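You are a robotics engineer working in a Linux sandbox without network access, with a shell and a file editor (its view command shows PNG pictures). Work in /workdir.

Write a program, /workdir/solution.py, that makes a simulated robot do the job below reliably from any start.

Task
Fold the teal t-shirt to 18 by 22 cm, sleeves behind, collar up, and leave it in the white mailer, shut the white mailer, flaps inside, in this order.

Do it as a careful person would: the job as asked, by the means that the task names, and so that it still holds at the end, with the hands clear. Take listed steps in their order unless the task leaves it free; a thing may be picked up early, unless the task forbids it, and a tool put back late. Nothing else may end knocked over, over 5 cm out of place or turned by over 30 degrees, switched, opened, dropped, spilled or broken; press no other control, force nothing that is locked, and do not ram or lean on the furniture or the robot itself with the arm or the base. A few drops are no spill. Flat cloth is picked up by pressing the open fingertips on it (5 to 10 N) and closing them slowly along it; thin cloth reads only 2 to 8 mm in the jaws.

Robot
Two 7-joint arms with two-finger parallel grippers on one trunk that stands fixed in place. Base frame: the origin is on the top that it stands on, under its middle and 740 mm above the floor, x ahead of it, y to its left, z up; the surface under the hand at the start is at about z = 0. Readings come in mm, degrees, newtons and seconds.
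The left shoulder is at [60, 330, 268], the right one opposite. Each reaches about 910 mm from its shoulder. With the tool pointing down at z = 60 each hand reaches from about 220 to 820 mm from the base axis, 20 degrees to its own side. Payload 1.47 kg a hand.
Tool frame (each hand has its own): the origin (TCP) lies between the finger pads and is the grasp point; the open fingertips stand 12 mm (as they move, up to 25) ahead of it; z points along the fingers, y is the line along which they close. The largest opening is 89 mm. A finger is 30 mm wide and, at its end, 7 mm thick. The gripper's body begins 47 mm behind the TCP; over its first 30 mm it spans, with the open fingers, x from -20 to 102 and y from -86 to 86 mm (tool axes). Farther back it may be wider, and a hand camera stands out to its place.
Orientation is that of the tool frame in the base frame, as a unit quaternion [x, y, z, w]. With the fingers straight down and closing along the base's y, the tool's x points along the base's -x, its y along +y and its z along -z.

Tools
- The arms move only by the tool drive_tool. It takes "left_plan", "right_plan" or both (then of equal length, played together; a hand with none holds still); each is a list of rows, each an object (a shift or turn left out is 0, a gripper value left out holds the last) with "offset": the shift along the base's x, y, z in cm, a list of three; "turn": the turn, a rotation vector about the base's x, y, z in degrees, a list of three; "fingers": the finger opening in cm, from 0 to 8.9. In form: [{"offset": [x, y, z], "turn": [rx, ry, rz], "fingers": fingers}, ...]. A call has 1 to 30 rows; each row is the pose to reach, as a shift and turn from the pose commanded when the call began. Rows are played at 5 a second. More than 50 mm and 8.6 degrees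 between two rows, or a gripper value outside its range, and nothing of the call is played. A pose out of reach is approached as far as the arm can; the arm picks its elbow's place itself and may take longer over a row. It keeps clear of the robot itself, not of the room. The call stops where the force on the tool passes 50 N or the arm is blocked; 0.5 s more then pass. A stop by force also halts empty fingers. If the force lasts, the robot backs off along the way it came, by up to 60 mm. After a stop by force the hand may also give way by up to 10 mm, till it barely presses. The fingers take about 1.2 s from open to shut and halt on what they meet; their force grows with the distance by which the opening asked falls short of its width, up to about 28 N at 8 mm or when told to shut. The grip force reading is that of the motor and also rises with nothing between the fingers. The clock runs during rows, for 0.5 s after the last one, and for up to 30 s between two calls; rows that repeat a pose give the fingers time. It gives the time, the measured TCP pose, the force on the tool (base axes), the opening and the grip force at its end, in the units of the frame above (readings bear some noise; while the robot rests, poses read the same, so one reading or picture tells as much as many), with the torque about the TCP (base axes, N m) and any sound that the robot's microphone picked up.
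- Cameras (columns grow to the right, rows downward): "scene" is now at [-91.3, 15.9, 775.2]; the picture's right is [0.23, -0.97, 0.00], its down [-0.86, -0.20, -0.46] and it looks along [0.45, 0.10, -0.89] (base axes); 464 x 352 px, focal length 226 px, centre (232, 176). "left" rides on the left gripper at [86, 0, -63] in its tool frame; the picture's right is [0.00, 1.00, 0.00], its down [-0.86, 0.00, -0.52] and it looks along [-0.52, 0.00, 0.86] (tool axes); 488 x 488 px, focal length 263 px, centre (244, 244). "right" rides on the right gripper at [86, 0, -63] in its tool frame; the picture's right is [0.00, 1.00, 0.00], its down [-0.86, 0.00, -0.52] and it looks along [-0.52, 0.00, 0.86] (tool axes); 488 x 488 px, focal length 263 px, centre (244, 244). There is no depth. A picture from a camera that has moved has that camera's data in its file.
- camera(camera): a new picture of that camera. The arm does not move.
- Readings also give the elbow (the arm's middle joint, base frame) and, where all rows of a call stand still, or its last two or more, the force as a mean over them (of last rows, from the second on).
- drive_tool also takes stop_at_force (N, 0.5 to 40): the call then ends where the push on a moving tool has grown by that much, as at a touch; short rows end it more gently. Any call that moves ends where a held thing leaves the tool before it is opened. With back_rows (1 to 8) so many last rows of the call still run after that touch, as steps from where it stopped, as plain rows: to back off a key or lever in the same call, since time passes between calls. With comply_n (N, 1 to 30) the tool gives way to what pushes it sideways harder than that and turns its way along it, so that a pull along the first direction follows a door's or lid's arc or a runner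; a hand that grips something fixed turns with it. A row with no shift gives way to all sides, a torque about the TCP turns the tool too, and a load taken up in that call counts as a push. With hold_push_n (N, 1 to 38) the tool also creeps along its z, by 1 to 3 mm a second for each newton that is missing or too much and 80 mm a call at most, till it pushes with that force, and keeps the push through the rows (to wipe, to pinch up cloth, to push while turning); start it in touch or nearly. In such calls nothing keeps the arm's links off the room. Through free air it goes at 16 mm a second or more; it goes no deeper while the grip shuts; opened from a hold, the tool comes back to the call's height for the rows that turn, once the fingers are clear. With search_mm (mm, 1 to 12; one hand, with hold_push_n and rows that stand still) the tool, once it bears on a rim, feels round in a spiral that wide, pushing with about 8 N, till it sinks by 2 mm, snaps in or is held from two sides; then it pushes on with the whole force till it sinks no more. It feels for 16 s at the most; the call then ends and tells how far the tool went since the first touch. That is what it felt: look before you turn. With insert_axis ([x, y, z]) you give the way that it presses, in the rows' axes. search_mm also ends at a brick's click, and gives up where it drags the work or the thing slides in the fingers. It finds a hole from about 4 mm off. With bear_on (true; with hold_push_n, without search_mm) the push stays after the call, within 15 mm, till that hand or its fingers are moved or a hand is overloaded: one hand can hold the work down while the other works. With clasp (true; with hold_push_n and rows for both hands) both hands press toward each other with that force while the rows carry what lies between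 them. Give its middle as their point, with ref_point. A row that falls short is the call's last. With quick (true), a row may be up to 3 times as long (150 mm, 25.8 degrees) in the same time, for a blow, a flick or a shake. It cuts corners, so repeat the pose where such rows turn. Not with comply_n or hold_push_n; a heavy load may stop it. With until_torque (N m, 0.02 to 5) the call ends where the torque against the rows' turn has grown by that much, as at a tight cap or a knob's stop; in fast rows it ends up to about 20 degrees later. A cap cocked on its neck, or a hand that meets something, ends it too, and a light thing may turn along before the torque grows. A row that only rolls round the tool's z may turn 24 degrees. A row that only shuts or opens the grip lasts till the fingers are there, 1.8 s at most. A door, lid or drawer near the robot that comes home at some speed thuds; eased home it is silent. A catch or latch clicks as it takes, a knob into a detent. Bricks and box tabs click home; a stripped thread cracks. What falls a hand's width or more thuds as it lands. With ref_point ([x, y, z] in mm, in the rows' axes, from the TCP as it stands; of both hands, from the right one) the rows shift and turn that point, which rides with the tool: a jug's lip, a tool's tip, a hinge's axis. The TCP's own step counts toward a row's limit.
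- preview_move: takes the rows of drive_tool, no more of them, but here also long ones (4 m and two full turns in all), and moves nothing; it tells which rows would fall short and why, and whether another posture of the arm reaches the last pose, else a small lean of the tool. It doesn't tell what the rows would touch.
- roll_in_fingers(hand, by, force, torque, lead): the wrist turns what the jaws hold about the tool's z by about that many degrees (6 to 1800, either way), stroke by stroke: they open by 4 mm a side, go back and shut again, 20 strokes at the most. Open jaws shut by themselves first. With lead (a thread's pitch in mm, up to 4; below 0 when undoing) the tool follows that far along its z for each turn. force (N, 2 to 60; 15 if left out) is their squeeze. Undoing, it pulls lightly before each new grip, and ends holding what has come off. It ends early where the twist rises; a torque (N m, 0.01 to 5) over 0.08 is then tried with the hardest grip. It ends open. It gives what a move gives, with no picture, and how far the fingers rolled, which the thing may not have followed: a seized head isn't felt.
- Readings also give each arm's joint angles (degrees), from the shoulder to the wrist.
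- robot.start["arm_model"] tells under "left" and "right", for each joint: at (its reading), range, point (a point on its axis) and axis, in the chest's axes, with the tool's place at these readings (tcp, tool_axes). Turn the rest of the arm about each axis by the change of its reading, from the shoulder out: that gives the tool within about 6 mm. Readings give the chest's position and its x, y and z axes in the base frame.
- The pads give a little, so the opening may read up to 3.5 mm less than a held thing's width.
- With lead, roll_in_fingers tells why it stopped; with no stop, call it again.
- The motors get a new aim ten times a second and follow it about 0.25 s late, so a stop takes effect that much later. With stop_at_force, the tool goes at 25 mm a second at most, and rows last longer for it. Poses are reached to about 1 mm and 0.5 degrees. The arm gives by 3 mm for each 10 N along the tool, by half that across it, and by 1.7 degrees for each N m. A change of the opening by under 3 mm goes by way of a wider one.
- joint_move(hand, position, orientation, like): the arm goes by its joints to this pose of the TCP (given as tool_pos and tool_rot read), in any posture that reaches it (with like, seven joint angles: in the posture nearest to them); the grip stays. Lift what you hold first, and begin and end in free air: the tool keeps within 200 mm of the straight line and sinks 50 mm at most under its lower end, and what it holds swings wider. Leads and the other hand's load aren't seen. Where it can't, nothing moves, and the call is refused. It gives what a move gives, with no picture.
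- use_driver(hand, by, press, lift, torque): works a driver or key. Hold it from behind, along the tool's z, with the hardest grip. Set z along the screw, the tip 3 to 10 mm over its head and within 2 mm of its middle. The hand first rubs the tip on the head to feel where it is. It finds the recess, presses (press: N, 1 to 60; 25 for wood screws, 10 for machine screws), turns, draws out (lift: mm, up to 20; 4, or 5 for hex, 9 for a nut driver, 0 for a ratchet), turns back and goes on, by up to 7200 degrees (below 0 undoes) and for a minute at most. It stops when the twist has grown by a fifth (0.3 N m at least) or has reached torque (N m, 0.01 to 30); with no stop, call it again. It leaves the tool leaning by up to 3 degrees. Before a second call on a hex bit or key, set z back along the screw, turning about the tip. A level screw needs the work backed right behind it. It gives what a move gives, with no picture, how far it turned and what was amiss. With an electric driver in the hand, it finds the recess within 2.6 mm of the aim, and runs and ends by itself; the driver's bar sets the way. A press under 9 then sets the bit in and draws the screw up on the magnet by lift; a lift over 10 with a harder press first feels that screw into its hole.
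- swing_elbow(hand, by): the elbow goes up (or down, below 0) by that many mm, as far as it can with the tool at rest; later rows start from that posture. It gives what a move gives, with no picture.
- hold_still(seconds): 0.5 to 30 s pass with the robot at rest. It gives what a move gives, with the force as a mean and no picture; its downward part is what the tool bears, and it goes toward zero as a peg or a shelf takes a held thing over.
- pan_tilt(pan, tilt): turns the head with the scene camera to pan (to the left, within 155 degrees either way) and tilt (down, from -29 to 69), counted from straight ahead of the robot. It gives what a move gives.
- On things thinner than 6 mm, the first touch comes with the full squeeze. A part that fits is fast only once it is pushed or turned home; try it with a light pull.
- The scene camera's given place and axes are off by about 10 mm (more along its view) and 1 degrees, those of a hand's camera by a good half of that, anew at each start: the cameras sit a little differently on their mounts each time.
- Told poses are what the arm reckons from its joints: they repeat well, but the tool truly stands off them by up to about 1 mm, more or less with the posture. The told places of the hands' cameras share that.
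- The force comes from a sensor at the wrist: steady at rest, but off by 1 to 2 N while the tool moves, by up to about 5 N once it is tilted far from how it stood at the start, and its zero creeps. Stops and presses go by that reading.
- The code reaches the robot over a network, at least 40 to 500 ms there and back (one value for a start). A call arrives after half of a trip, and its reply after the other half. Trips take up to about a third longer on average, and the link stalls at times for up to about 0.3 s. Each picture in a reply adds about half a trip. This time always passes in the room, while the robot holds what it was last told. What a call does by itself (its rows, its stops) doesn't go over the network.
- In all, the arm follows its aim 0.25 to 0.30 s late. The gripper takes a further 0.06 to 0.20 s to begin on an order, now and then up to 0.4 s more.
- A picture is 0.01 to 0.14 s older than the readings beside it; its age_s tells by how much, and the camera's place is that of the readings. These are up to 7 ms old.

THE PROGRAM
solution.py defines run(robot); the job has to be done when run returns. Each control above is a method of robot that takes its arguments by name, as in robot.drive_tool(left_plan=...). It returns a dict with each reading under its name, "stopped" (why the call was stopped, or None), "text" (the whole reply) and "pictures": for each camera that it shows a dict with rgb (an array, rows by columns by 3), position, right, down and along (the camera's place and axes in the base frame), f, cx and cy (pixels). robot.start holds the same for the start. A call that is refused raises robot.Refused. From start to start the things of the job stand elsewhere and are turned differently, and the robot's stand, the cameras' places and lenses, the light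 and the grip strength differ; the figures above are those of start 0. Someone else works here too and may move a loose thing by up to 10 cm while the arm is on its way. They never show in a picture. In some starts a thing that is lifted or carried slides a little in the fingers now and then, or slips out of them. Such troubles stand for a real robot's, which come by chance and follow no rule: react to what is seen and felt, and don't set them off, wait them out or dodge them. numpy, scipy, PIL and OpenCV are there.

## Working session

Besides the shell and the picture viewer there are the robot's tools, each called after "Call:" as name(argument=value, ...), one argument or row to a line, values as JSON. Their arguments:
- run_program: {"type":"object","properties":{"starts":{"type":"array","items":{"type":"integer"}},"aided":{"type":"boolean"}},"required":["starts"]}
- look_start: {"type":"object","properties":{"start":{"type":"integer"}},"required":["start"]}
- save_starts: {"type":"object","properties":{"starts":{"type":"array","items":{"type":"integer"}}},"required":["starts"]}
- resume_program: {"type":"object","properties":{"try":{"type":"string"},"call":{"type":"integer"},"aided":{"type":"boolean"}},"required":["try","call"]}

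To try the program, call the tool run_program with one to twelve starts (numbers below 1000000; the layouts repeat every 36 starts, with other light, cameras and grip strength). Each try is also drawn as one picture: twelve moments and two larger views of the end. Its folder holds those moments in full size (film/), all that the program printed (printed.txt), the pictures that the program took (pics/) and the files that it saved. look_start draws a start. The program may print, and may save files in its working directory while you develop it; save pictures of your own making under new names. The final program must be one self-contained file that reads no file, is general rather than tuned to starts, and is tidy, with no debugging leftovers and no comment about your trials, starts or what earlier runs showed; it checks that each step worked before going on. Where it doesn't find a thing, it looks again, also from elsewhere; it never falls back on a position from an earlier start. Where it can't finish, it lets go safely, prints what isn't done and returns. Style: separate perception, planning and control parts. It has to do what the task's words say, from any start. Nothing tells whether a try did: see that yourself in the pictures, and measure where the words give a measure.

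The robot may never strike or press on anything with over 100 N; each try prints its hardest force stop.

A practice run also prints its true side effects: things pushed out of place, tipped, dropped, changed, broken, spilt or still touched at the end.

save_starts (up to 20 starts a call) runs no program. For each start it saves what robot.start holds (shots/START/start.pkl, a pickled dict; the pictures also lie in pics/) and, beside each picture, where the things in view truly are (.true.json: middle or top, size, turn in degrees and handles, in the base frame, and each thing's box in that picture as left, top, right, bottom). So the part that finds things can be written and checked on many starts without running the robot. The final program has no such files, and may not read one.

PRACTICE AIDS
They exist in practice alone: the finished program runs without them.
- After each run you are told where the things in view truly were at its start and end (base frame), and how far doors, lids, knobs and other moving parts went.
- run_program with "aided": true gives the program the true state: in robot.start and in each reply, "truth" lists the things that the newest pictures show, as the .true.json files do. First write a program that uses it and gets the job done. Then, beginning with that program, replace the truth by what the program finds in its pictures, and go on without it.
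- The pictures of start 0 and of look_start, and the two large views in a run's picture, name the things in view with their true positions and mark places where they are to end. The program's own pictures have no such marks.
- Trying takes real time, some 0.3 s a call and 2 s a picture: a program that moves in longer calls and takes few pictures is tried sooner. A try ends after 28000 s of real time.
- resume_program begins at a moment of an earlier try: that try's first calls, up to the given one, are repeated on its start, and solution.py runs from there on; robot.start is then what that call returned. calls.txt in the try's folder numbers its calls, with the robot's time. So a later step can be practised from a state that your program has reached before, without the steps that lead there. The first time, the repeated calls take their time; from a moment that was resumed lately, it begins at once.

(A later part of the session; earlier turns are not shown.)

```bash
cd /workdir && cat src/5_job.py
```

```text
# ======================================================================== the job

class Job:
    ROUNDS = 3

    def __init__(self, robot):
        self.arms = Arms(robot)
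        self.mailer = self.parking = self.table_end = None
        self.to_do = ['fold the shirt', 'lay it in the mailer', 'shut the mailer']

    # ---------------------------------------------------------------- looking

    def get_ready(self):
        """Bring the arms into their working postures and find the mailer and the table's edges."""
        arms = self.arms
        arms.move(quick=True, **{hand: [(np.maximum(arms.pos(hand), [400, -np.inf, z]), None, WIDE)]
                                 for hand, z in (('left', 400), ('right', 340))})
        arms.repose('right', [330, -100, 380], down(0))
        arms.repose('left', [440, 380, 400], down(0))
        arms.robot.pan_tilt(pan=10, tilt=52)
        pic = arms.look('left')
        self.table_end, table_left = table_edges(pic)
        self.parking = parking_place(table_left)
        self.mailer = fit_mailer(pic, Mailer(*arms.pos('left')[:2] - [110, 0], 0)) or self.search_mailer()

    def search_mailer(self):
        for y in (380, 270, 490):
            self.arms.travel(left=at('left', [450, y, 420], 0, WIDE))
            mailer = fit_mailer(self.arms.look('left'), Mailer(330, y, 0))
            if mailer:
                return mailer
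        raise Setback('the mailer is not to be seen')

    def view_mailer(self, side=1):
        """Look into the mailer from right above it; gives the picture."""
        for _ in range(4):
            guess = self.mailer
            self.arms.travel(quick=True, left=over_mailer(guess, side), right=at('right', [400, 0, 400], -70, WIDE))
            pic = self.arms.look('left')
            self.mailer = fit_mailer(pic, guess) or self.search_mailer()
            if self.mailer.distance(guess) < 45:
                return pic
        raise Setback('the place of the mailer is not clear')

    def measure_mailer(self):
        """The mean of two views from opposite sides, in which the camera's own errors cancel."""
        for _ in range(3):
            self.view_mailer(-1)
            first = self.mailer
            self.view_mailer(1)
            if first.distance(self.mailer) < 40:
                return Mailer(*(first.centre + self.mailer.centre) / 2, (first.turn + self.mailer.turn) / 2)
        raise Setback('the place of the mailer is not clear')

    def survey(self, height=4):
        """The shirt on the table, seen from above."""
        for y in (-40, -200, 90):
            goals = {'right': viewpoint(y)}
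            if self.mailer.distance(LOADING_PLACE) > 50:
                goals['left'] = at('left', [420, 250 + max(y, 0), 320 + max(y, 0)], 60, PINCH)
            self.arms.travel(**goals)
            self.arms.settle()
            cloth = Cloth(self.arms.look('right'), height)
            if cloth.found:
                self.table_end = table_edges(cloth.pic)[0]
                return cloth
        raise Setback('the shirt is not to be seen')

    # ---------------------------------------------------------------- making room

    def slide_mailer(self, place):
        """Slide the mailer to a place by its front wall."""
        arms = self.arms
        for _ in range(5):
            self.view_mailer()
            if self.mailer.distance(place) < 22:
                return
            with suppress(Setback):
                self.grip_and_slide(place)
            arms.move(left=[(None, None, PINCH), (arms.pos('left') * [1, 1, 0] + 300 * UP,)])
        raise Setback('the mailer could not be moved')

    def grip_and_slide(self, place):
        arms, mailer = self.arms, self.mailer
        before = arms.look('right')
        arms.move(left=[(*wall_grip(mailer, 250), 60), wall_grip(mailer, 120), wall_grip(mailer, 92)])
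        expect(not arms.move(touch=8, left=[wall_grip(mailer, Mailer.HEIGHT)]), 'the fingers met the wall')
        arms.move(left=[SHUT])
        expect(1.2 < arms.opening('left') < 8, 'the fingers missed the wall')
        expect(seen_shift(before, arms.look('right'), mailer, (-135, 135), (-215, -95)) < 25, 'the mailer has moved')
        arms.carry(step=30, left=[wall_grip(place, Mailer.HEIGHT)])
        self.mailer = place

    # ---------------------------------------------------------------- spreading the shirt

    def spread(self):
        """Hang the shirt up and lay it down until it lies flat on its face; each way to hold it leads to a better."""
        laid, history = None, []
        for cycle in range(14):
            cloth = self.survey()
            if laid:
                lie = refit(laid, cloth, self.table_end)
                if ready_to_fold(lie, cloth, self.table_end, 3000 if cycle < 5 else 6000):
                    return centred(lie, cloth, BODY_ROWS), cloth
                ends = lie.spread(HEM)
            else:
                ends = find_hem(cloth)
            hem = history[-3:] != ['hem'] * 3 and hem_hold(cloth, ends, self.table_end)
            lie = None if hem or 'shoulders' in history[-1:] else fit_lie(cloth)
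            shoulders = lie and shoulder_hold(lie, cloth, self.table_end)
            history.append('hem' if hem else 'shoulders' if shoulders else 'tips')
            laid = None
            try:
                if hem:
                    laid = self.lay_by_hem(*hem)
                elif shoulders:
                    cameras = self.hang(*shoulders)
                    self.lay(self.arms.stretch(45), cameras, 420, 125, 25)
                else:
                    self.lay_by_tips(cloth, history[-2:] == ['tips'] * 2)
            except Setback:
                self.arms.put_down()
        raise Setback('the shirt would not lie flat')

    def lay_by_tips(self, cloth, again):
        """Trail the shirt out by one tip, take the far one too, and lay it down stretched between them."""
        arms = self.arms
        root = cloth.points.mean(0) - [500 if again else 0, 0]
        p, way = far_tip(in_left_reach(cloth.points, self.table_end), root, 22)
        arms.pinch({'left': (p, within_wrist('left', p, easiest('left', p, way)))},
                   right=at('right', [360, -540, 330], -90, PINCH))
        top, end = np.array([350., -290, 530]), np.array([370., 120, 150])
        trail = (([max(p[0], 300), p[1], 200], 30), ([350, (p[1] + top[1]) / 2, 400],), (top,),
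                 (top + [0, 15, -40], None, None, 2), ((top + end) / 2 - 20 * UP, None, None, 6),
                 (end, None, None, 6), ([390, 200, 140],))
        arms.carry(left=[at('left', *waypoint) for waypoint in trail],
                   right=[()] * 5 + [at('right', [370, -300, 300], -90, WIDE), at('right', [370, -220, 270])])
        for deeper in (0, 2):
            p, way = far_tip(Cloth(arms.look('right')).points, arms.pos('left')[:2], 18 + 4 * deeper)
            with suppress(MissedGrip):
                arms.pinch({'right': (p, within_wrist('right', p, np.clip(wrap(way + 90), -45, 45) - 90))}, deeper)
                break
            arms.travel(right=at('right', [370, -220, 270], opening=WIDE))
        expect(arms.holds('right'), 'the far tip of the shirt was missed')
        arms.carry(left=[at('left', [390, 160, 260], 70), at('left', [400, 110, 400], 70)],
                   right=[at('right', [380, -200, 230], -70), at('right', [400, -280, 400], -70)])
        self.lay(arms.stretch(70), {'left': 70, 'right': -70}, 310, 170, 0)

    def lay_by_hem(self, points, length):
        """Lay the shirt on the face that hangs toward the robot, which has to be the printed one; gives its lie."""
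        arms = self.arms
        cameras = self.hang(points, length)
        span = arms.stretch(45)
        if not shows_print(arms.look('scene')):
            cameras = self.hang(self.change_hands(span, cameras), span + 10)
            span = arms.stretch(45)
        x, y = self.lay(span, cameras, 420, 155, 25)
        return Lie(x - 40 + HEM[0, 1] - MIDDLE[1], y, 90)

    def hang(self, points, length):
        """Pinch two points and hang the shirt from them; gives the headings of the hands' cameras."""
        left, right = sorted(points, key=lambda p: -p[1])
        turn = wrap(heading(left - right) - 90)
        spots, cameras = {}, {}
        for hand, p in zip(HANDS, (left, right)):
            outward = abs(90 * SIDE[hand] + turn - azimuth(hand, p)) < 185
            cameras[hand] = SIDE[hand] * (70 if outward else -110)
            spots[hand] = p, within_wrist(hand, p, SIDE[hand] * (90 if outward else -90) + turn)
        self.arms.pinch(spots)
        middle, goal, span = (left + right) / 2, np.array([400., -25]), length - 20
        slack = max(span - norm(left - right), 0)
        self.arms.carry(**pair_routes([
            pair_at(np.r_[middle + (goal - middle) * part, z], turn * rest, span - slack * rest, cameras)
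            for part, rest, z in ((0.25, 1, 120), (0.7, 0.8, 260), (1, 0.4, 380), (1, 0, 480))]))
        return cameras

    def change_hands(self, span, cameras):
        """Lay the held edge down end-on to the robot; gives points by which each hand takes the other's corner."""
        arms = self.arms
        way = (360, 10, 460, -45), (335, 50, 410, -90), (335, 50, 230, -90), (335, -20, 80, -90), (335, -70, 36, -90)
        arms.carry(**pair_routes([pair_at(np.array(pose[:3]), pose[3], span, cameras) for pose in way]))
        far, near = arms.pos('left')[:2], arms.pos('right')[:2]
        arms.let_go()
        arms.move(left=[at('left', [440, 120, 170], 0), at('left', [270, 90, 170], 0)],
                  right=[at('right', [290, -160, 170], -50), at('right', [440, -170, 170], 0)])
        return near + [4, 0.1], far - [4, 0.1]

    def lay(self, span, cameras, length, nearest, sweep):
        """Lay down what hangs from both hands; gives the middle of the held edge."""
        arms = self.arms
        arms.carry(step=40, **lay_routes(span, arms.pos('left')[2], cameras, length, nearest))
        middle = (arms.pos('left') + arms.pos('right'))[:2] / 2
        arms.let_go((-sweep, 0))
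        return middle

    # ---------------------------------------------------------------- folding

    def grip_for(self, plan, cloth):
        """Pinch where the plan says, after a miss again with a new look and farther in; gives the rest of the plan."""
        for miss in range(3):
            spots, *rest = plan(cloth, 6 * miss)
            with suppress(MissedGrip):
                self.arms.pinch(spots, miss)
                return rest
            cloth = self.survey()
        raise Setback('the fingers caught no cloth')

    def fold_side(self, lie, cloth, side, second):
        arcs, way = self.grip_for(lambda seen, more: plan_side_fold(lie, seen, side, second, 12 + more), cloth)
        self.arms.carry(**arcs)
        self.arms.let_go(25 * way)
        return self.survey()

    def fold(self, tolerance):
        """Fold both sides and then the hem onto the shirt's back, and turn the stack collar up."""
        arms = self.arms
        lie, cloth = self.spread()
        cloth = self.fold_side(lie, cloth, 1, False)
        lie = refit(lie, cloth, self.table_end, 60)
        expect(all(abs(cloth.side_edge(lie, v, 1) - STRIP_WIDTH / 2) < 35 for v in STRIP_ROWS),
               'the first side did not stay folded')
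        cloth = self.fold_side(lie, cloth, -1, True)
        lie = centred(lie, cloth, STRIP_ROWS)
        expect(all(abs(2 * cloth.side_edge(lie, v, -1) / STRIP_WIDTH - 1) < 2 * tolerance for v in STRIP_ROWS),
               'the strip is not of the right width')
        arcs, way = self.grip_for(lambda seen, more: plan_half_fold(lie, seen, 15 + more), cloth)
        arms.carry(**arcs)
        arms.let_go(15 * way)
        cloth = self.survey(12)
        expect(abs(cloth.end_edge(lie, 0) - HALF_FOLD) < 45, 'the hem did not stay folded')
        routes, = self.grip_for(lambda seen, more: plan_turn_over(lie, seen, 17 + more), cloth)
        arms.carry(step=27, **routes)
        arms.let_go((10, 0))
        cloth = self.survey(15)
        Stack(cloth, 0).check(tolerance)
        expect(cloth.shows_print, 'the folded shirt does not show its front')

    # ---------------------------------------------------------------- packing

    def pack(self, tolerance):
        """Draw the stack by its fold over the mailer's near wall."""
        arms = self.arms
        self.slide_mailer(LOADING_PLACE)
        mailer = self.measure_mailer()
        before = self.mailer

        def plan(seen, more):
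            found = Stack(seen, 0)
            return {'right': (found.end - (18 + more) * direction(found.heading), found.heading - 90)}, found

        stack, = self.grip_for(plan, self.survey(15))
        arms.carry(step=25, right=drag_route(arms.pos('right')[:2], stack.heading, mailer))
        self.mailer = fit_mailer(arms.look('left'), before) or before
        if self.mailer.distance(before) > 20:
            mailer = mailer.moved(before, self.mailer)
            way = camera_heading(arms.pose['right'][1]) + 90
            arms.carry(step=25, right=drag_route(arms.pos('right')[:2], way, mailer))
        stop = backstop(mailer)
        arms.move(left=stop)
        arms.carry(step=20, right=loading_route(mailer, stack.size[1]))
        pos = arms.pos('right')
        arms.move(step=25, right=[(None, None, PINCH), (pos + [0, 10, 25],), (pos + [25, -10, 110],)])
        arms.move(right=[at('right', mailer.point(80, -150, 260), 0, WIDE), at('right', [400, 0, 330], -30)],
                  left=stop[1::-1])
        pic = self.view_mailer(-1)
        within, astride = cloth_at_mailer(pic, self.mailer)
        expect(within > 15000 and astride < 300, 'the shirt is not all in the mailer')
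        Stack(Cloth(pic, 18), self.mailer.turn + 90).check(tolerance + 0.06)

    def unpack(self):
        """Bring back to the table a shirt that has come to lie in the mailer or over its wall."""
        arms = self.arms
        for _ in range(3):
            pic = self.view_mailer()
            if sum(cloth_at_mailer(pic, self.mailer)) < 300:
                return
            p = unpacking_point(Cloth(pic, 10), self.mailer)
            with suppress(Setback):
                arms.pinch({'right': (p, self.mailer.turn - 90)}, left=at('left', [500, 560, 380], 60, WIDE))
                arms.carry(right=[at('right', pos, -45) for pos in ([p[0] + 20, p[1], 200], [400, 60, 430], [370, -120, 400])])
            arms.put_down()
        raise Setback('the shirt could not be taken out of the mailer')

    def fold_and_pack(self):
        for attempt in range(1, self.ROUNDS + 1):
            tolerance = 0.11 if attempt < self.ROUNDS else 0.18
            try:
                self.slide_mailer(self.parking)
                self.fold(tolerance)
                self.to_do = ['lay the shirt in the mailer', 'shut the mailer']
                self.pack(tolerance)
                self.to_do = ['shut the mailer']
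                return
            except Setback as trouble:
                self.arms.put_down()
                if attempt == self.ROUNDS:
                    raise
                print('Folding anew, as', trouble)
                self.to_do = ['fold the shirt', 'lay it in the mailer', 'shut the mailer']
                self.unpack()

    # ---------------------------------------------------------------- shutting the mailer

    def take_lid(self):
        """Clamp the near wing and the lid with the right hand; gives the mailer's place as it is then."""
        arms = self.arms
        for _ in range(3):
            self.slide_mailer(LOADING_PLACE)
            mailer = self.measure_mailer()
            before = self.mailer
            arms.settle()
            pos, rot = lid_clamp(mailer, 0)
            ready = at('right', mailer.point(60, -430, 300), mailer.turn + 60, 40)
            arms.move(right=[at('right', [400, -60, 350], 0, 40), ready, (pos - 110 * rot.apply(UP), rot)])
            with suppress(Setback):
                arms.move(step=30, right=[(pos, rot), SHUT])
                self.mailer = fit_mailer(arms.look('left'), before) or before
                if arms.holds('right') and self.mailer.distance(before) < 12:
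                    return mailer.moved(before, self.mailer)
            arms.move(right=[(None, None, 40), (pos - 110 * rot.apply(UP),), ready])
        raise Setback('the lid could not be taken hold of')

    def bend_flat(self, flap):
        arms = self.arms
        arms.move(step=30, left=[(*flap.turned(0, 70), 38), flap.clamp, SHUT])
        expect(arms.holds('left'), 'the fingers missed a flap')
        arms.move(left=flap.bend())
        for _ in range(2):
            with suppress(Setback):
                arms.move(step=15, left=flap.flatten())
                arms.move(left=[(*flap.flat, 0), (*SHUT, 4)])
                if 5.5 < arms.opening('left') < 14:
                    return
            self.release_flat(flap.flat, flap.out, flap.inner)
        raise Setback('a flap would not bend')

    def release_flat(self, pose, out, inner):
        """Open round a flap that springs back, and draw the fingers off past it."""
        pos, rot = pose
        self.arms.move(step=25, left=[(pos + 36 * inner, rot, 86, 5), (pos + 36 * inner + 85 * out,)])

    def lower_lid(self, mailer):
        """Lower the lid by its tuck flap while the right hand keeps the near wing bent, until the wings are inside."""
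        arms = self.arms

        def lowering(start, end, wing):
            angles = np.linspace(start, end, 10)[1:]
            return {'left': [tuck_pinch(mailer, angle) for angle in angles],
                    'right': [near_wing_push(mailer, angle, wing) for angle in angles]}

        def push(*how):
            return near_wing_push(mailer, WORK_ANGLE, *how)

        arms.move(step=25, right=[(None, None, 20), push(0, 70, -7), (*push(0, 70, 14), 0), push(0, 34, 12)])
        arms.move(step=12, right=[push(*how) for how in ((0,), (20, 37), (40, 41), (60, 40), (80, 36), (95,))])
        for wing in (110, 125):
            arms.move(step=6, right=[push(wing)])
            if not arms.move(touch=12, **lowering(WORK_ANGLE, 50, wing)):
                arms.move(step=25, right=[(arms.pos('right') - 55 * mailer.Y,)])
                expect(not arms.move(touch=12, left=[tuck_pinch(mailer, angle) for angle in (54, 58, 62)]), 'the lid jams')
                expect(arms.holds('left'), 'the lid slipped out of the fingers')
                return
            arms.move(**lowering(mailer.lid_angle(arms.pos('left')), WORK_ANGLE, 95))
        raise Setback('a wing stands on the wall')

    def press_home(self, mailer):
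        """Press the lid down on the rim and see that it stays there."""
        arms = self.arms
        arms.move(step=10, right=[lid_press(mailer, angle) for angle in (66, 70)])
        for hold in (1, 4, 10):
            arms.move(touch=20, right=[lid_press(mailer, angle) for angle in np.linspace(73, 91, 7)])
            arms.wait(hold)
            home = arms.pos('right')[2] < lid_press(mailer, 88)[0][2]
            pressed = arms.look('left')
            arms.move(step=25, right=[lid_press(mailer, 90, 60)])
            arms.wait(2)
            if home and seen_shift(pressed, arms.look('left'), mailer, (-60, 100), (-70, 110)) < 5:
                return
        raise Setback('the lid does not stay down')

    def shut(self):
        """Bend the far wing and the tuck flap over, lower the lid with the near wing bent, and press it home."""
        arms = self.arms
        mailer = self.take_lid()
        arms.may_lean = False
        wing, tuck = far_wing(mailer), tuck_flap(mailer)
        arms.carry(right=[lid_clamp(mailer, angle) for angle in (5, 10, WORK_ANGLE)],
                   left=[(), (), (mailer.point(60, 180, 430), down(mailer.turn + 70), 38), wing.turned(0, 80)])
        self.bend_flat(wing)
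        self.release_flat(wing.flat, wing.out, wing.inner)
        arms.move(left=[(mailer.on_lid(WORK_ANGLE, 330, 200, 30), tuck.flat_rot, 38), tuck.turned(0, 70)])
        self.bend_flat(tuck)
        set_at = arms.reading['time_s'] + 20  # card keeps more of a bend the longer it is held
        self.lower_lid(mailer)
        above, rot = lid_press(mailer, 62, 40)
        arms.move(step=25, right=[(above - 60 * mailer.Y, rot), (above, rot), lid_press(mailer, 62)])
        arms.wait(set_at - arms.reading['time_s'])
        self.release_flat(tuck_pinch(mailer, 62), *mailer.lid_axes(62))
        arms.move(left=[at('left', mailer.point(150, 50, 290), mailer.turn + 15, WIDE)])
        self.press_home(mailer)
        self.to_do = []


def run(robot):
    job = Job(robot)
    try:
        job.get_ready()
        job.fold_and_pack()
        job.shut()
        print('The shirt lies folded in the shut mailer.')
    except (Setback, robot.Refused) as trouble:
        print('Not done: %s (%s).' % (', '.join(job.to_do), trouble))
    with suppress(Setback, robot.Refused):
        job.arms.back_off()
```

Call:
run_program(
  starts=[4,6,7,1],
  aided=true,
)

```text
start 4: the program ran to its end; ended at 437 s after 161 calls; force stops 0; side effects: none; picture: runs/024_start4/film.png
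truly, at the start (base frame, mm): white mailer inside top [341.0, 452.0, 3.0], turned 82.0 degrees; teal t-shirt middle [178.0, -54.0, 26.0], its own corners (two of the hem, then the upper outer ends) [[160.0, -46.0, 1.0], [194.0, -105.0, 1.0], [216.0, -141.0, 5.0], [112.0, 19.0, 1.0]], the middle of its top edge [178.0, -169.0, 1.0], 24% lying open; white mailer middle [345.0, 451.0, 2.0], turned 82.0 degrees; white mailer tuck flap middle [232.0, 467.0, 310.0], turned to 0.0 degrees (shut 90.0, open 0.0); white mailer lid middle [232.0, 467.0, 172.0], turned to -0.0 degrees (shut 90.0, open 0.0); white mailer right lid wing middle [254.0, 619.0, 180.0], turned to -0.0 degrees (shut 90.0, open 0.0); white mailer left lid wing middle [211.0, 314.0, 180.0], turned to -0.0 degrees (shut 90.0, open 0.0); white mailer right wall top middle [365.0, 590.0, 60.0], turned to 89.6 degrees (shut 90.0, open 0.0); white mailer front wall middle [458.0, 435.0, 30.0], turned to 90.0 degrees (shut 90.0, open 0.0); white mailer left wall top middle [325.0, 312.0, 60.0], turned to 89.6 degrees (shut 90.0, open 0.0); white mailer right inner wall middle [364.0, 586.0, 31.0], turned to 89.7 degrees (shut 90.0, open 0.0); white mailer right outer wall middle [365.0, 593.0, 31.0], turned to 89.5 degrees (shut 90.0, open 0.0); white mailer back wall middle [232.0, 467.0, 31.0], turned to 90.0 degrees (shut 90.0, open 0.0); white mailer left inner wall middle [326.0, 316.0, 31.0], turned to 89.7 degrees (shut 90.0, open 0.0); white mailer left outer wall middle [325.0, 309.0, 31.0], turned to 89.5 degrees (shut 90.0, open 0.0); pencil tin middle [345.0, 710.0, 8.0], turned 86.0 degrees
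truly, at the end (base frame, mm): white mailer left wall top middle [357.0, 199.0, 60.0], turned to 90.2 degrees (shut 90.0, open 0.0); white mailer left outer wall middle [357.0, 195.0, 31.0], turned to 89.6 degrees (shut 90.0, open 0.0); white mailer left lid wing middle [364.0, 206.0, 34.0], turned to 88.4 degrees (shut 90.0, open 0.0); white mailer left inner wall middle [357.0, 202.0, 31.0], turned to 89.6 degrees (shut 90.0, open 0.0); white mailer lid middle [354.0, 339.0, 57.0], turned to 90.4 degrees (shut 90.0, open 0.0); white mailer tuck flap middle [460.0, 341.0, 29.0], turned to 103.3 degrees (shut 90.0, open 0.0); white mailer front wall middle [469.0, 341.0, 30.0], turned to 89.3 degrees (shut 90.0, open 0.0); white mailer back wall middle [241.0, 337.0, 31.0], turned to 91.1 degrees (shut 90.0, open 0.0); white mailer right wall top middle [353.0, 479.0, 60.0], turned to 89.6 degrees (shut 90.0, open 0.0); white mailer right lid wing middle [360.0, 471.0, 34.0], turned to 90.7 degrees (shut 90.0, open 0.0); white mailer right inner wall middle [353.0, 475.0, 31.0], turned to 89.7 degrees (shut 90.0, open 0.0); white mailer right outer wall middle [352.0, 482.0, 31.0], turned to 89.5 degrees (shut 90.0, open 0.0)
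truly, parts that move: white mailer tuck flap turns from 90 (shut) to 0 (open) degrees: 0 at the start, 0 to 172 on the way, 103.3 at the end; white mailer lid turns from 90 (shut) to 0 (open) degrees: -0 at the start, -7.9 to 90.4 on the way, 90.4 at the end; white mailer right lid wing turns from 90 (shut) to 0 (open) degrees: -0 at the start, -0 to 172 on the way, 90.7 at the end; white mailer left lid wing turns from 90 (shut) to 0 (open) degrees: -0 at the start, -4.2 to 94.8 on the way, 88.4 at the end; white mailer right wall top turns from 90 (shut) to 0 (open) degrees: 89.6 at the start, 89.6 to 89.6 on the way, 89.6 at the end; white mailer front wall turns from 90 (shut) to 0 (open) degrees: 90 at the start, 89.3 to 90 on the way, 89.3 at the end; white mailer left wall top turns from 90 (shut) to 0 (open) degrees: 89.6 at the start, 89.6 to 90.2 on the way, 90.2 at the end; white mailer right inner wall turns from 90 (shut) to 0 (open) degrees: 89.7 at the start, 89.7 to 89.7 on the way, 89.7 at the end
The shirt lies folded in the shut mailer.

start 6: the program ran to its end; ended at 450 s after 166 calls; force stops 0; side effects: none; picture: runs/024_start6/film.png
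truly, at the start (base frame, mm): white mailer inside top [316.0, 380.0, 3.0], turned 90.0 degrees; teal t-shirt middle [178.0, -54.0, 26.0], its own corners (two of the hem, then the upper outer ends) [[160.0, -46.0, 1.0], [194.0, -105.0, 1.0], [216.0, -141.0, 5.0], [112.0, 19.0, 1.0]], the middle of its top edge [178.0, -169.0, 1.0], 24% lying open; white mailer middle [320.0, 380.0, 2.0], turned 90.0 degrees; white mailer tuck flap middle [206.0, 380.0, 310.0], turned to 0.0 degrees (shut 90.0, open 0.0); white mailer lid middle [206.0, 380.0, 172.0], turned to -0.0 degrees (shut 90.0, open 0.0); white mailer right wall top middle [320.0, 520.0, 60.0], turned to 89.6 degrees (shut 90.0, open 0.0); white mailer front wall middle [434.0, 380.0, 30.0], turned to 90.0 degrees (shut 90.0, open 0.0); white mailer right inner wall middle [320.0, 516.0, 31.0], turned to 89.7 degrees (shut 90.0, open 0.0); white mailer right outer wall middle [320.0, 523.0, 31.0], turned to 89.5 degrees (shut 90.0, open 0.0); white mailer left lid wing middle [206.0, 226.0, 180.0], turned to -0.0 degrees (shut 90.0, open 0.0); white mailer left wall top middle [320.0, 240.0, 60.0], turned to 89.6 degrees (shut 90.0, open 0.0); white mailer back wall middle [206.0, 380.0, 31.0], turned to 90.0 degrees (shut 90.0, open 0.0); white mailer left inner wall middle [320.0, 244.0, 31.0], turned to 89.7 degrees (shut 90.0, open 0.0); white mailer left outer wall middle [320.0, 236.0, 31.0], turned to 89.5 degrees (shut 90.0, open 0.0); pencil tin middle [345.0, 710.0, 8.0], turned 86.0 degrees; cable box middle [265.0, 710.0, 9.0], turned 90.0 degrees
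truly, at the end (base frame, mm): white mailer left wall top middle [359.0, 187.0, 60.0], turned to 89.9 degrees (shut 90.0, open 0.0); white mailer left outer wall middle [359.0, 184.0, 31.0], turned to 89.5 degrees (shut 90.0, open 0.0); white mailer left lid wing middle [366.0, 195.0, 34.0], turned to 88.8 degrees (shut 90.0, open 0.0); white mailer left inner wall middle [359.0, 191.0, 31.0], turned to 89.6 degrees (shut 90.0, open 0.0); white mailer lid middle [355.0, 327.0, 57.0], turned to 90.4 degrees (shut 90.0, open 0.0); white mailer tuck flap middle [460.0, 330.0, 29.0], turned to 103.3 degrees (shut 90.0, open 0.0); white mailer front wall middle [470.0, 330.0, 30.0], turned to 89.4 degrees (shut 90.0, open 0.0); white mailer back wall middle [242.0, 324.0, 31.0], turned to 91.1 degrees (shut 90.0, open 0.0); white mailer right wall top middle [352.0, 467.0, 60.0], turned to 89.6 degrees (shut 90.0, open 0.0); white mailer right lid wing middle [359.0, 459.0, 34.0], turned to 90.6 degrees (shut 90.0, open 0.0); white mailer right inner wall middle [352.0, 464.0, 31.0], turned to 89.7 degrees (shut 90.0, open 0.0); white mailer right outer wall middle [352.0, 471.0, 31.0], turned to 89.5 degrees (shut 90.0, open 0.0)
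truly, parts that move: white mailer tuck flap turns from 90 (shut) to 0 (open) degrees: 0 at the start, 0 to 172 on the way, 103.3 at the end; white mailer lid turns from 90 (shut) to 0 (open) degrees: -0 at the start, -0.6 to 90.5 on the way, 90.4 at the end; white mailer right wall top turns from 90 (shut) to 0 (open) degrees: 89.6 at the start, 89.6 to 89.6 on the way, 89.6 at the end; white mailer front wall turns from 90 (shut) to 0 (open) degrees: 90 at the start, 89.4 to 90 on the way, 89.4 at the end; white mailer right inner wall turns from 90 (shut) to 0 (open) degrees: 89.7 at the start, 89.7 to 89.7 on the way, 89.7 at the end; white mailer right outer wall turns from 90 (shut) to 0 (open) degrees: 89.5 at the start, 89.5 to 89.5 on the way, 89.5 at the end; white mailer left lid wing turns from 90 (shut) to 0 (open) degrees: -0 at the start, -1.4 to 96.8 on the way, 88.8 at the end; white mailer left wall top turns from 90 (shut) to 0 (open) degrees: 89.6 at the start, 89.6 to 89.9 on the way, 89.9 at the end
The shirt lies folded in the shut mailer.

start 7: the program ran to its end; ended at 417 s after 139 calls; force stops 0; side effects: none; picture: runs/024_start7/film.png
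truly, at the start (base frame, mm): white mailer inside top [316.0, 330.0, 3.0], turned 90.0 degrees; teal t-shirt middle [178.0, -104.0, 26.0], its own corners (two of the hem, then the upper outer ends) [[160.0, -96.0, 1.0], [194.0, -155.0, 1.0], [216.0, -191.0, 5.0], [112.0, -31.0, 1.0]], the middle of its top edge [178.0, -219.0, 1.0], 24% lying open; white mailer middle [320.0, 330.0, 2.0], turned 90.0 degrees; white mailer tuck flap middle [206.0, 330.0, 310.0], turned to 0.0 degrees (shut 90.0, open 0.0); white mailer lid middle [206.0, 330.0, 172.0], turned to -0.0 degrees (shut 90.0, open 0.0); white mailer right lid wing middle [206.0, 484.0, 180.0], turned to -0.0 degrees (shut 90.0, open 0.0); white mailer right wall top middle [320.0, 470.0, 60.0], turned to 89.6 degrees (shut 90.0, open 0.0); white mailer left wall top middle [320.0, 190.0, 60.0], turned to 89.6 degrees (shut 90.0, open 0.0); white mailer right inner wall middle [320.0, 466.0, 31.0], turned to 89.7 degrees (shut 90.0, open 0.0); white mailer front wall middle [434.0, 330.0, 30.0], turned to 90.0 degrees (shut 90.0, open 0.0); white mailer right outer wall middle [320.0, 473.0, 31.0], turned to 89.5 degrees (shut 90.0, open 0.0); white mailer left outer wall middle [320.0, 186.0, 31.0], turned to 89.5 degrees (shut 90.0, open 0.0); white mailer left lid wing middle [206.0, 176.0, 180.0], turned to -0.0 degrees (shut 90.0, open 0.0); white mailer left inner wall middle [320.0, 194.0, 31.0], turned to 89.7 degrees (shut 90.0, open 0.0); white mailer back wall middle [206.0, 330.0, 31.0], turned to 90.0 degrees (shut 90.0, open 0.0); pencil tin middle [345.0, 660.0, 8.0], turned 86.0 degrees
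truly, at the end (base frame, mm): white mailer left wall top middle [360.0, 186.0, 60.0], turned to 90.2 degrees (shut 90.0, open 0.0); white mailer left outer wall middle [360.0, 182.0, 31.0], turned to 89.6 degrees (shut 90.0, open 0.0); white mailer left lid wing middle [366.0, 194.0, 34.0], turned to 88.4 degrees (shut 90.0, open 0.0); white mailer left inner wall middle [359.0, 189.0, 31.0], turned to 89.6 degrees (shut 90.0, open 0.0); white mailer lid middle [354.0, 326.0, 57.0], turned to 90.4 degrees (shut 90.0, open 0.0); white mailer tuck flap middle [460.0, 330.0, 29.0], turned to 103.4 degrees (shut 90.0, open 0.0); white mailer front wall middle [469.0, 330.0, 30.0], turned to 89.3 degrees (shut 90.0, open 0.0); white mailer back wall middle [241.0, 322.0, 31.0], turned to 91.1 degrees (shut 90.0, open 0.0); white mailer right wall top middle [350.0, 466.0, 60.0], turned to 89.6 degrees (shut 90.0, open 0.0); white mailer right lid wing middle [357.0, 457.0, 34.0], turned to 91.3 degrees (shut 90.0, open 0.0); white mailer right inner wall middle [350.0, 462.0, 31.0], turned to 89.7 degrees (shut 90.0, open 0.0); white mailer right outer wall middle [350.0, 469.0, 31.0], turned to 89.5 degrees (shut 90.0, open 0.0)
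truly, parts that move: white mailer tuck flap turns from 90 (shut) to 0 (open) degrees: 0 at the start, 0 to 172 on the way, 103.4 at the end; white mailer lid turns from 90 (shut) to 0 (open) degrees: -0 at the start, -2.9 to 90.4 on the way, 90.4 at the end; white mailer right lid wing turns from 90 (shut) to 0 (open) degrees: -0 at the start, -0.5 to 172 on the way, 91.3 at the end; white mailer right wall top turns from 90 (shut) to 0 (open) degrees: 89.6 at the start, 89.6 to 89.6 on the way, 89.6 at the end; white mailer left wall top turns from 90 (shut) to 0 (open) degrees: 89.6 at the start, 89.6 to 90.2 on the way, 90.2 at the end; white mailer right inner wall turns from 90 (shut) to 0 (open) degrees: 89.7 at the start, 89.7 to 89.7 on the way, 89.7 at the end; white mailer front wall turns from 90 (shut) to 0 (open) degrees: 90 at the start, 89.3 to 90 on the way, 89.3 at the end; white mailer right outer wall turns from 90 (shut) to 0 (open) degrees: 89.5 at the start, 89.5 to 89.5 on the way, 89.5 at the end
The shirt lies folded in the shut mailer.

start 1: the program ran to its end; ended at 476 s after 167 calls; force stops 0; side effects: none; picture: runs/024_start1/film.png
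truly, at the start (base frame, mm): white mailer inside top [305.0, 398.0, 3.0], turned 86.0 degrees; teal t-shirt middle [178.0, -54.0, 26.0], its own corners (two of the hem, then the upper outer ends) [[160.0, -46.0, 1.0], [194.0, -105.0, 1.0], [216.0, -141.0, 5.0], [112.0, 19.0, 1.0]], the middle of its top edge [178.0, -169.0, 1.0], 24% lying open; white mailer middle [309.0, 398.0, 2.0], turned 86.0 degrees; white mailer tuck flap middle [195.0, 406.0, 310.0], turned to 0.0 degrees (shut 90.0, open 0.0); white mailer lid middle [195.0, 406.0, 172.0], turned to -0.0 degrees (shut 90.0, open 0.0); white mailer right wall top middle [318.0, 538.0, 60.0], turned to 89.6 degrees (shut 90.0, open 0.0); white mailer right inner wall middle [318.0, 534.0, 31.0], turned to 89.7 degrees (shut 90.0, open 0.0); white mailer right outer wall middle [319.0, 541.0, 31.0], turned to 89.5 degrees (shut 90.0, open 0.0); white mailer front wall middle [423.0, 390.0, 30.0], turned to 90.0 degrees (shut 90.0, open 0.0); white mailer left lid wing middle [185.0, 252.0, 180.0], turned to -0.0 degrees (shut 90.0, open 0.0); white mailer left wall top middle [300.0, 258.0, 60.0], turned to 89.6 degrees (shut 90.0, open 0.0); white mailer back wall middle [195.0, 406.0, 31.0], turned to 90.0 degrees (shut 90.0, open 0.0); white mailer left outer wall middle [300.0, 255.0, 31.0], turned to 89.5 degrees (shut 90.0, open 0.0); white mailer left inner wall middle [300.0, 262.0, 31.0], turned to 89.7 degrees (shut 90.0, open 0.0); pencil tin middle [345.0, 710.0, 8.0], turned 86.0 degrees; cable box middle [265.0, 710.0, 9.0], turned 90.0 degrees
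truly, at the end (base frame, mm): white mailer left wall top middle [359.0, 187.0, 60.0], turned to 89.9 degrees (shut 90.0, open 0.0); white mailer left outer wall middle [359.0, 184.0, 31.0], turned to 89.5 degrees (shut 90.0, open 0.0); white mailer left lid wing middle [366.0, 195.0, 34.0], turned to 88.8 degrees (shut 90.0, open 0.0); white mailer left inner wall middle [359.0, 191.0, 31.0], turned to 89.5 degrees (shut 90.0, open 0.0); white mailer lid middle [356.0, 327.0, 57.0], turned to 90.4 degrees (shut 90.0, open 0.0); white mailer tuck flap middle [462.0, 329.0, 29.0], turned to 103.3 degrees (shut 90.0, open 0.0); white mailer front wall middle [471.0, 329.0, 30.0], turned to 89.2 degrees (shut 90.0, open 0.0); white mailer back wall middle [243.0, 326.0, 31.0], turned to 91.1 degrees (shut 90.0, open 0.0); white mailer right wall top middle [355.0, 467.0, 60.0], turned to 89.6 degrees (shut 90.0, open 0.0); white mailer right lid wing middle [362.0, 459.0, 34.0], turned to 91.2 degrees (shut 90.0, open 0.0); white mailer right inner wall middle [355.0, 464.0, 31.0], turned to 89.7 degrees (shut 90.0, open 0.0); white mailer right outer wall middle [355.0, 471.0, 31.0], turned to 89.5 degrees (shut 90.0, open 0.0)
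truly, parts that move: white mailer tuck flap turns from 90 (shut) to 0 (open) degrees: 0 at the start, 0 to 172 on the way, 103.3 at the end; white mailer lid turns from 90 (shut) to 0 (open) degrees: -0 at the start, -0.6 to 90.5 on the way, 90.4 at the end; white mailer right wall top turns from 90 (shut) to 0 (open) degrees: 89.6 at the start, 89.6 to 89.6 on the way, 89.6 at the end; white mailer right inner wall turns from 90 (shut) to 0 (open) degrees: 89.7 at the start, 89.7 to 89.7 on the way, 89.7 at the end; white mailer right outer wall turns from 90 (shut) to 0 (open) degrees: 89.5 at the start, 89.5 to 89.5 on the way, 89.5 at the end; white mailer front wall turns from 90 (shut) to 0 (open) degrees: 90 at the start, 89.2 to 90 on the way, 89.2 at the end; white mailer left lid wing turns from 90 (shut) to 0 (open) degrees: -0 at the start, -1.2 to 98.2 on the way, 88.8 at the end; white mailer left wall top turns from 90 (shut) to 0 (open) degrees: 89.6 at the start, 89.6 to 89.9 on the way, 89.9 at the end
The shirt lies folded in the shut mailer.
```

```bash
cd /workdir && for s in 4 6 7 1; do echo "== $s"; ls runs/024_start$s/*.pkl | xargs -n1 basename | tr '\n' ' '; echo; done; cat dev/rect.py; cat dev/trace.py
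```

```text
== 4
p01_left_get_ready.pkl p02_left_view_mailer.pkl p03_right_grip_and_slide.pkl p04_right_grip_and_slide.pkl p05_left_view_mailer.pkl p06_right_survey.pkl p07_right_lay_by_tips.pkl p08_right_survey.pkl p09_right_lay_by_tips.pkl p10_right_survey.pkl p11_right_survey.pkl p12_scene_lay_by_hem.pkl p13_right_survey.pkl p14_scene_lay_by_hem.pkl p15_right_survey.pkl p16_right_survey.pkl p17_right_survey.pkl p18_right_survey.pkl p19_right_survey.pkl p20_left_view_mailer.pkl p21_right_grip_and_slide.pkl p22_right_grip_and_slide.pkl p23_left_view_mailer.pkl p24_left_view_mailer.pkl p25_left_view_mailer.pkl p26_right_survey.pkl p27_left_pack.pkl p28_left_view_mailer.pkl p29_left_view_mailer.pkl p30_left_view_mailer.pkl p31_left_view_mailer.pkl p32_left_take_lid.pkl p33_left_press_home.pkl p34_left_press_home.pkl rec.pkl 
== 6
p01_left_get_ready.pkl p02_left_view_mailer.pkl p03_right_grip_and_slide.pkl p04_right_grip_and_slide.pkl p05_left_view_mailer.pkl p06_right_survey.pkl p07_right_lay_by_tips.pkl p08_right_survey.pkl p09_scene_lay_by_hem.pkl p10_right_survey.pkl p11_scene_lay_by_hem.pkl p12_right_survey.pkl p13_scene_lay_by_hem.pkl p14_right_survey.pkl p15_right_survey.pkl p16_scene_lay_by_hem.pkl p17_right_survey.pkl p18_right_survey.pkl p19_right_survey.pkl p20_right_survey.pkl p21_right_survey.pkl p22_left_view_mailer.pkl p23_right_grip_and_slide.pkl p24_right_grip_and_slide.pkl p25_left_view_mailer.pkl p26_left_view_mailer.pkl p27_left_view_mailer.pkl p28_right_survey.pkl p29_left_pack.pkl p30_left_view_mailer.pkl p31_left_view_mailer.pkl p32_left_view_mailer.pkl p33_left_view_mailer.pkl p34_left_take_lid.pkl p35_left_press_home.pkl p36_left_press_home.pkl rec.pkl 
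== 7
p01_left_get_ready.pkl p02_left_view_mailer.pkl p03_right_grip_and_slide.pkl p04_right_grip_and_slide.pkl p05_left_view_mailer.pkl p06_right_survey.pkl p07_right_lay_by_tips.pkl p08_right_survey.pkl p09_scene_lay_by_hem.pkl p10_right_survey.pkl p11_scene_lay_by_hem.pkl p12_right_survey.pkl p13_right_survey.pkl p14_right_survey.pkl p15_right_survey.pkl p16_right_survey.pkl p17_left_view_mailer.pkl p18_right_grip_and_slide.pkl p19_right_grip_and_slide.pkl p20_left_view_mailer.pkl p21_left_view_mailer.pkl p22_left_view_mailer.pkl p23_right_survey.pkl p24_left_pack.pkl p25_left_view_mailer.pkl p26_left_view_mailer.pkl p27_left_view_mailer.pkl p28_left_view_mailer.pkl p29_left_take_lid.pkl p30_left_press_home.pkl p31_left_press_home.pkl rec.pkl 
== 1
p01_left_get_ready.pkl p02_left_view_mailer.pkl p03_right_grip_and_slide.pkl p04_right_grip_and_slide.pkl p05_left_view_mailer.pkl p06_right_survey.pkl p07_right_lay_by_tips.pkl p08_right_survey.pkl p09_scene_lay_by_hem.pkl p10_right_survey.pkl p11_scene_lay_by_hem.pkl p12_right_survey.pkl p13_scene_lay_by_hem.pkl p14_right_survey.pkl p15_right_survey.pkl p16_scene_lay_by_hem.pkl p17_right_survey.pkl p18_right_survey.pkl p19_right_survey.pkl p20_right_survey.pkl p21_right_survey.pkl p22_left_view_mailer.pkl p23_right_grip_and_slide.pkl p24_right_grip_and_slide.pkl p25_left_view_mailer.pkl p26_left_view_mailer.pkl p27_left_view_mailer.pkl p28_right_survey.pkl p29_left_pack.pkl p30_left_view_mailer.pkl p31_left_view_mailer.pkl p32_left_view_mailer.pkl p33_left_view_mailer.pkl p34_left_take_lid.pkl p35_left_press_home.pkl p36_left_press_home.pkl rec.pkl 
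"""rectified top views: rect.py out cols scale files..."""
import sys, pickle, numpy as np, cv2
sys.path.insert(0,'/workdir/dev')
from core import project
def top(d, sc=1.0, z=3, x0=40, x1=580, y0=-420, y1=260):
    pic=d['pic']
    xs=np.arange(x1,x0,-1/sc); ys=np.arange(y1,y0,-1/sc)
    X,Y=np.meshgrid(xs,ys,indexing='ij')
    uv=project(pic,np.dstack([X,Y,np.full(X.shape,z)])).astype(np.float32)-.5
    im=cv2.remap(pic['rgb'],uv[...,0],uv[...,1],cv2.INTER_CUBIC)
    im=np.ascontiguousarray(np.clip(255*(im/255.)**0.8,0,255).astype(np.uint8))
    P=lambda p:(int((y1-p[1])*sc),int((x1-p[0])*sc))
    for x in range(int(np.ceil(x0/100))*100,x1,100):
        for y in range(int(np.ceil(y0/100))*100,y1,100):
            cv2.drawMarker(im,P((x,y)),(255,255,0),cv2.MARKER_CROSS,7)
    for t in d.get('truth') or []:
        if 'shirt' in t['name']:
            for i,c in enumerate(t['own_corners']+[t['neck']]):
                cv2.circle(im,P(c),2,(255,0,0),-1); cv2.putText(im,'01234'[i],(P(c)[0]+3,P(c)[1]-3),0,.45,(255,0,0),1)
    return im
if __name__=='__main__':
    out=sys.argv[1]; cols=int(sys.argv[2]); sc=float(sys.argv[3]); ims=[]
    for f in sys.argv[4:]:
        im=top(pickle.load(open(f,'rb')),sc); cv2.putText(im,'/'.join(f.split('/')[-2:])[:-4],(3,12),0,.42,(255,0,0),1); ims.append(im)
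    while len(ims)%cols: ims.append(ims[0]*0)
    cv2.imwrite(out,np.vstack([np.hstack(ims[i:i+cols]) for i in range(0,len(ims),cols)])[...,::-1])


# ---- development trace (not part of the final file)
import time, pickle, sys
T0 = time.time(); REC = []; LOG = open('log.txt', 'w'); NP = [0]; TRUTH = {}
def log(*a): print(*a, file=LOG, flush=True)
def i3(v): return ','.join('%.0f' % x for x in v)
def caller():
    f = sys._getframe(2); names = []
    while f and len(names) < 2:
        if f.f_code.co_name not in ('move', 'carry', 'travel', '_move', '_capped', '_look', '_w', 'look', '<lambda>'): names.append(f.f_code.co_name)
        f = f.f_back
    return '<'.join(names)
def brief(r, tag=''):
    log('%s t%.0f %s' % (tag, r['time_s'], (r['stopped'] or '')[:90]), *['%s %s F%s o%.1f' % (h[0].upper(), i3(r[h + '_tool_pos']), i3(r[h + '_force']), r[h + '_opening']) for h in HANDS], 'real%.0f' % (time.time() - T0))
    REC.append({k: v for k, v in r.items() if k not in ('pictures', 'truth')}); pickle.dump(REC, open('rec.pkl', 'wb'))
    for l in r['text'].split('\n'):
        if 'reach' in l or 'leant' in l: log('   !!', l[:200])
def _wrap_all():
    move, look, repose = Arms.move, Arms.look, Arms.repose
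    def _move(self, *a, **k):
        tag = caller()
        try: return move(self, *a, **k)
        finally: brief(self.reading, tag)
    def _repose(self, *a):
        repose(self, *a); brief(self.reading, 'joint')
    def _look(self, cam):
        tag = caller().split('<')[0]; r = self.robot.camera(camera=cam); NP[0] += 1
        for t in r.get('truth') or []: TRUTH[t['name']] = t
        s = [t for t in r.get('truth') or [] if 'shirt' in t['name']]
        m = {t['name'].replace('white mailer', '').strip(): t for t in r.get('truth') or [] if 'mailer' in t['name']}
        log('PIC', NP[0], cam, tag, *(['|'.join(i3(c) for c in s[0]['own_corners']), 'neck', i3(s[0]['neck']), 'top', s[0]['top_z']] if s and tag == 'survey' else []),
            *['%s %.0f' % (k, m[k]['now']) for k in ('lid', 'tuck flap', 'left lid wing', 'right lid wing') if k in m and abs(m[k]['now']) > 1], *(['box', i3(m['']['centre'][:2]), m['']['yaw'] - 90] if '' in m else []))
        pickle.dump({'pic': r['pictures'][cam], 'truth': r.get('truth')}, open('p%02d_%s_%s.pkl' % (NP[0], cam, tag), 'wb'))
        return r['pictures'][cam]
    Arms.move, Arms.look, Arms.repose = _move, _look, _repose
    def show(name, text):
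        f = globals()[name]
        def _w(*a, **k):
            r = f(*a, **k); log('   =', name, text(r, *a)); return r
        globals()[name] = _w
    show('fit_mailer', lambda r, *a: r and '%s %.1f' % (i3(r.centre), r.turn))
    show('fit_lie', lambda r, c: (r and '%s %.0f' % (i3(r.centre), r.angle), c.shows_print))
    show('find_hem', lambda r, *a: r is not None and ' '.join(map(i3, r))); show('hem_hold', lambda r, *a: r and '%s %s %.0f' % (i3(r[0][0]), i3(r[0][1]), r[1]))
    show('missing_area', lambda r, *a: r); show('shows_print', lambda r, *a: r); show('seen_shift', lambda r, *a: r)
    show('cloth_at_mailer', lambda r, *a: i3(r))
    show('refit', lambda r, *a: '%s %.0f' % (i3(r.centre), r.angle))
    rows = lambda lie, c: ' '.join('%d:%.0f/%.0f' % (v, c.side_edge(lie, v, 1), c.side_edge(lie, v, -1)) for v in (100, 140, 220, 300, 360)) + ' end %.0f' % c.end_edge(lie, 0)
    show('plan_side_fold', lambda r, lie, c, *a: rows(lie, c)); show('plan_half_fold', lambda r, lie, c, *a: rows(lie, c))
    show('plan_turn_over', lambda r, lie, c, *a: 'end %.0f w %.0f' % (c.end_edge(lie, 0), c.side_edge(lie, 170, 1) + c.side_edge(lie, 170, -1)))
    init, fail = Stack.__init__, Setback.__init__
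    def _init(self, *a):
        init(self, *a); log('   = STACK', i3(self.size), 'at', i3(self.centre), 'h%.0f fill %.2f' % (self.heading, self.cloth.area / self.size.prod()), self.cloth.shows_print)
    def _fail(self, *a):
        fail(self, *a); log('SETBACK', *a)
    Stack.__init__, Setback.__init__ = _init, _fail
_wrap_all()
```

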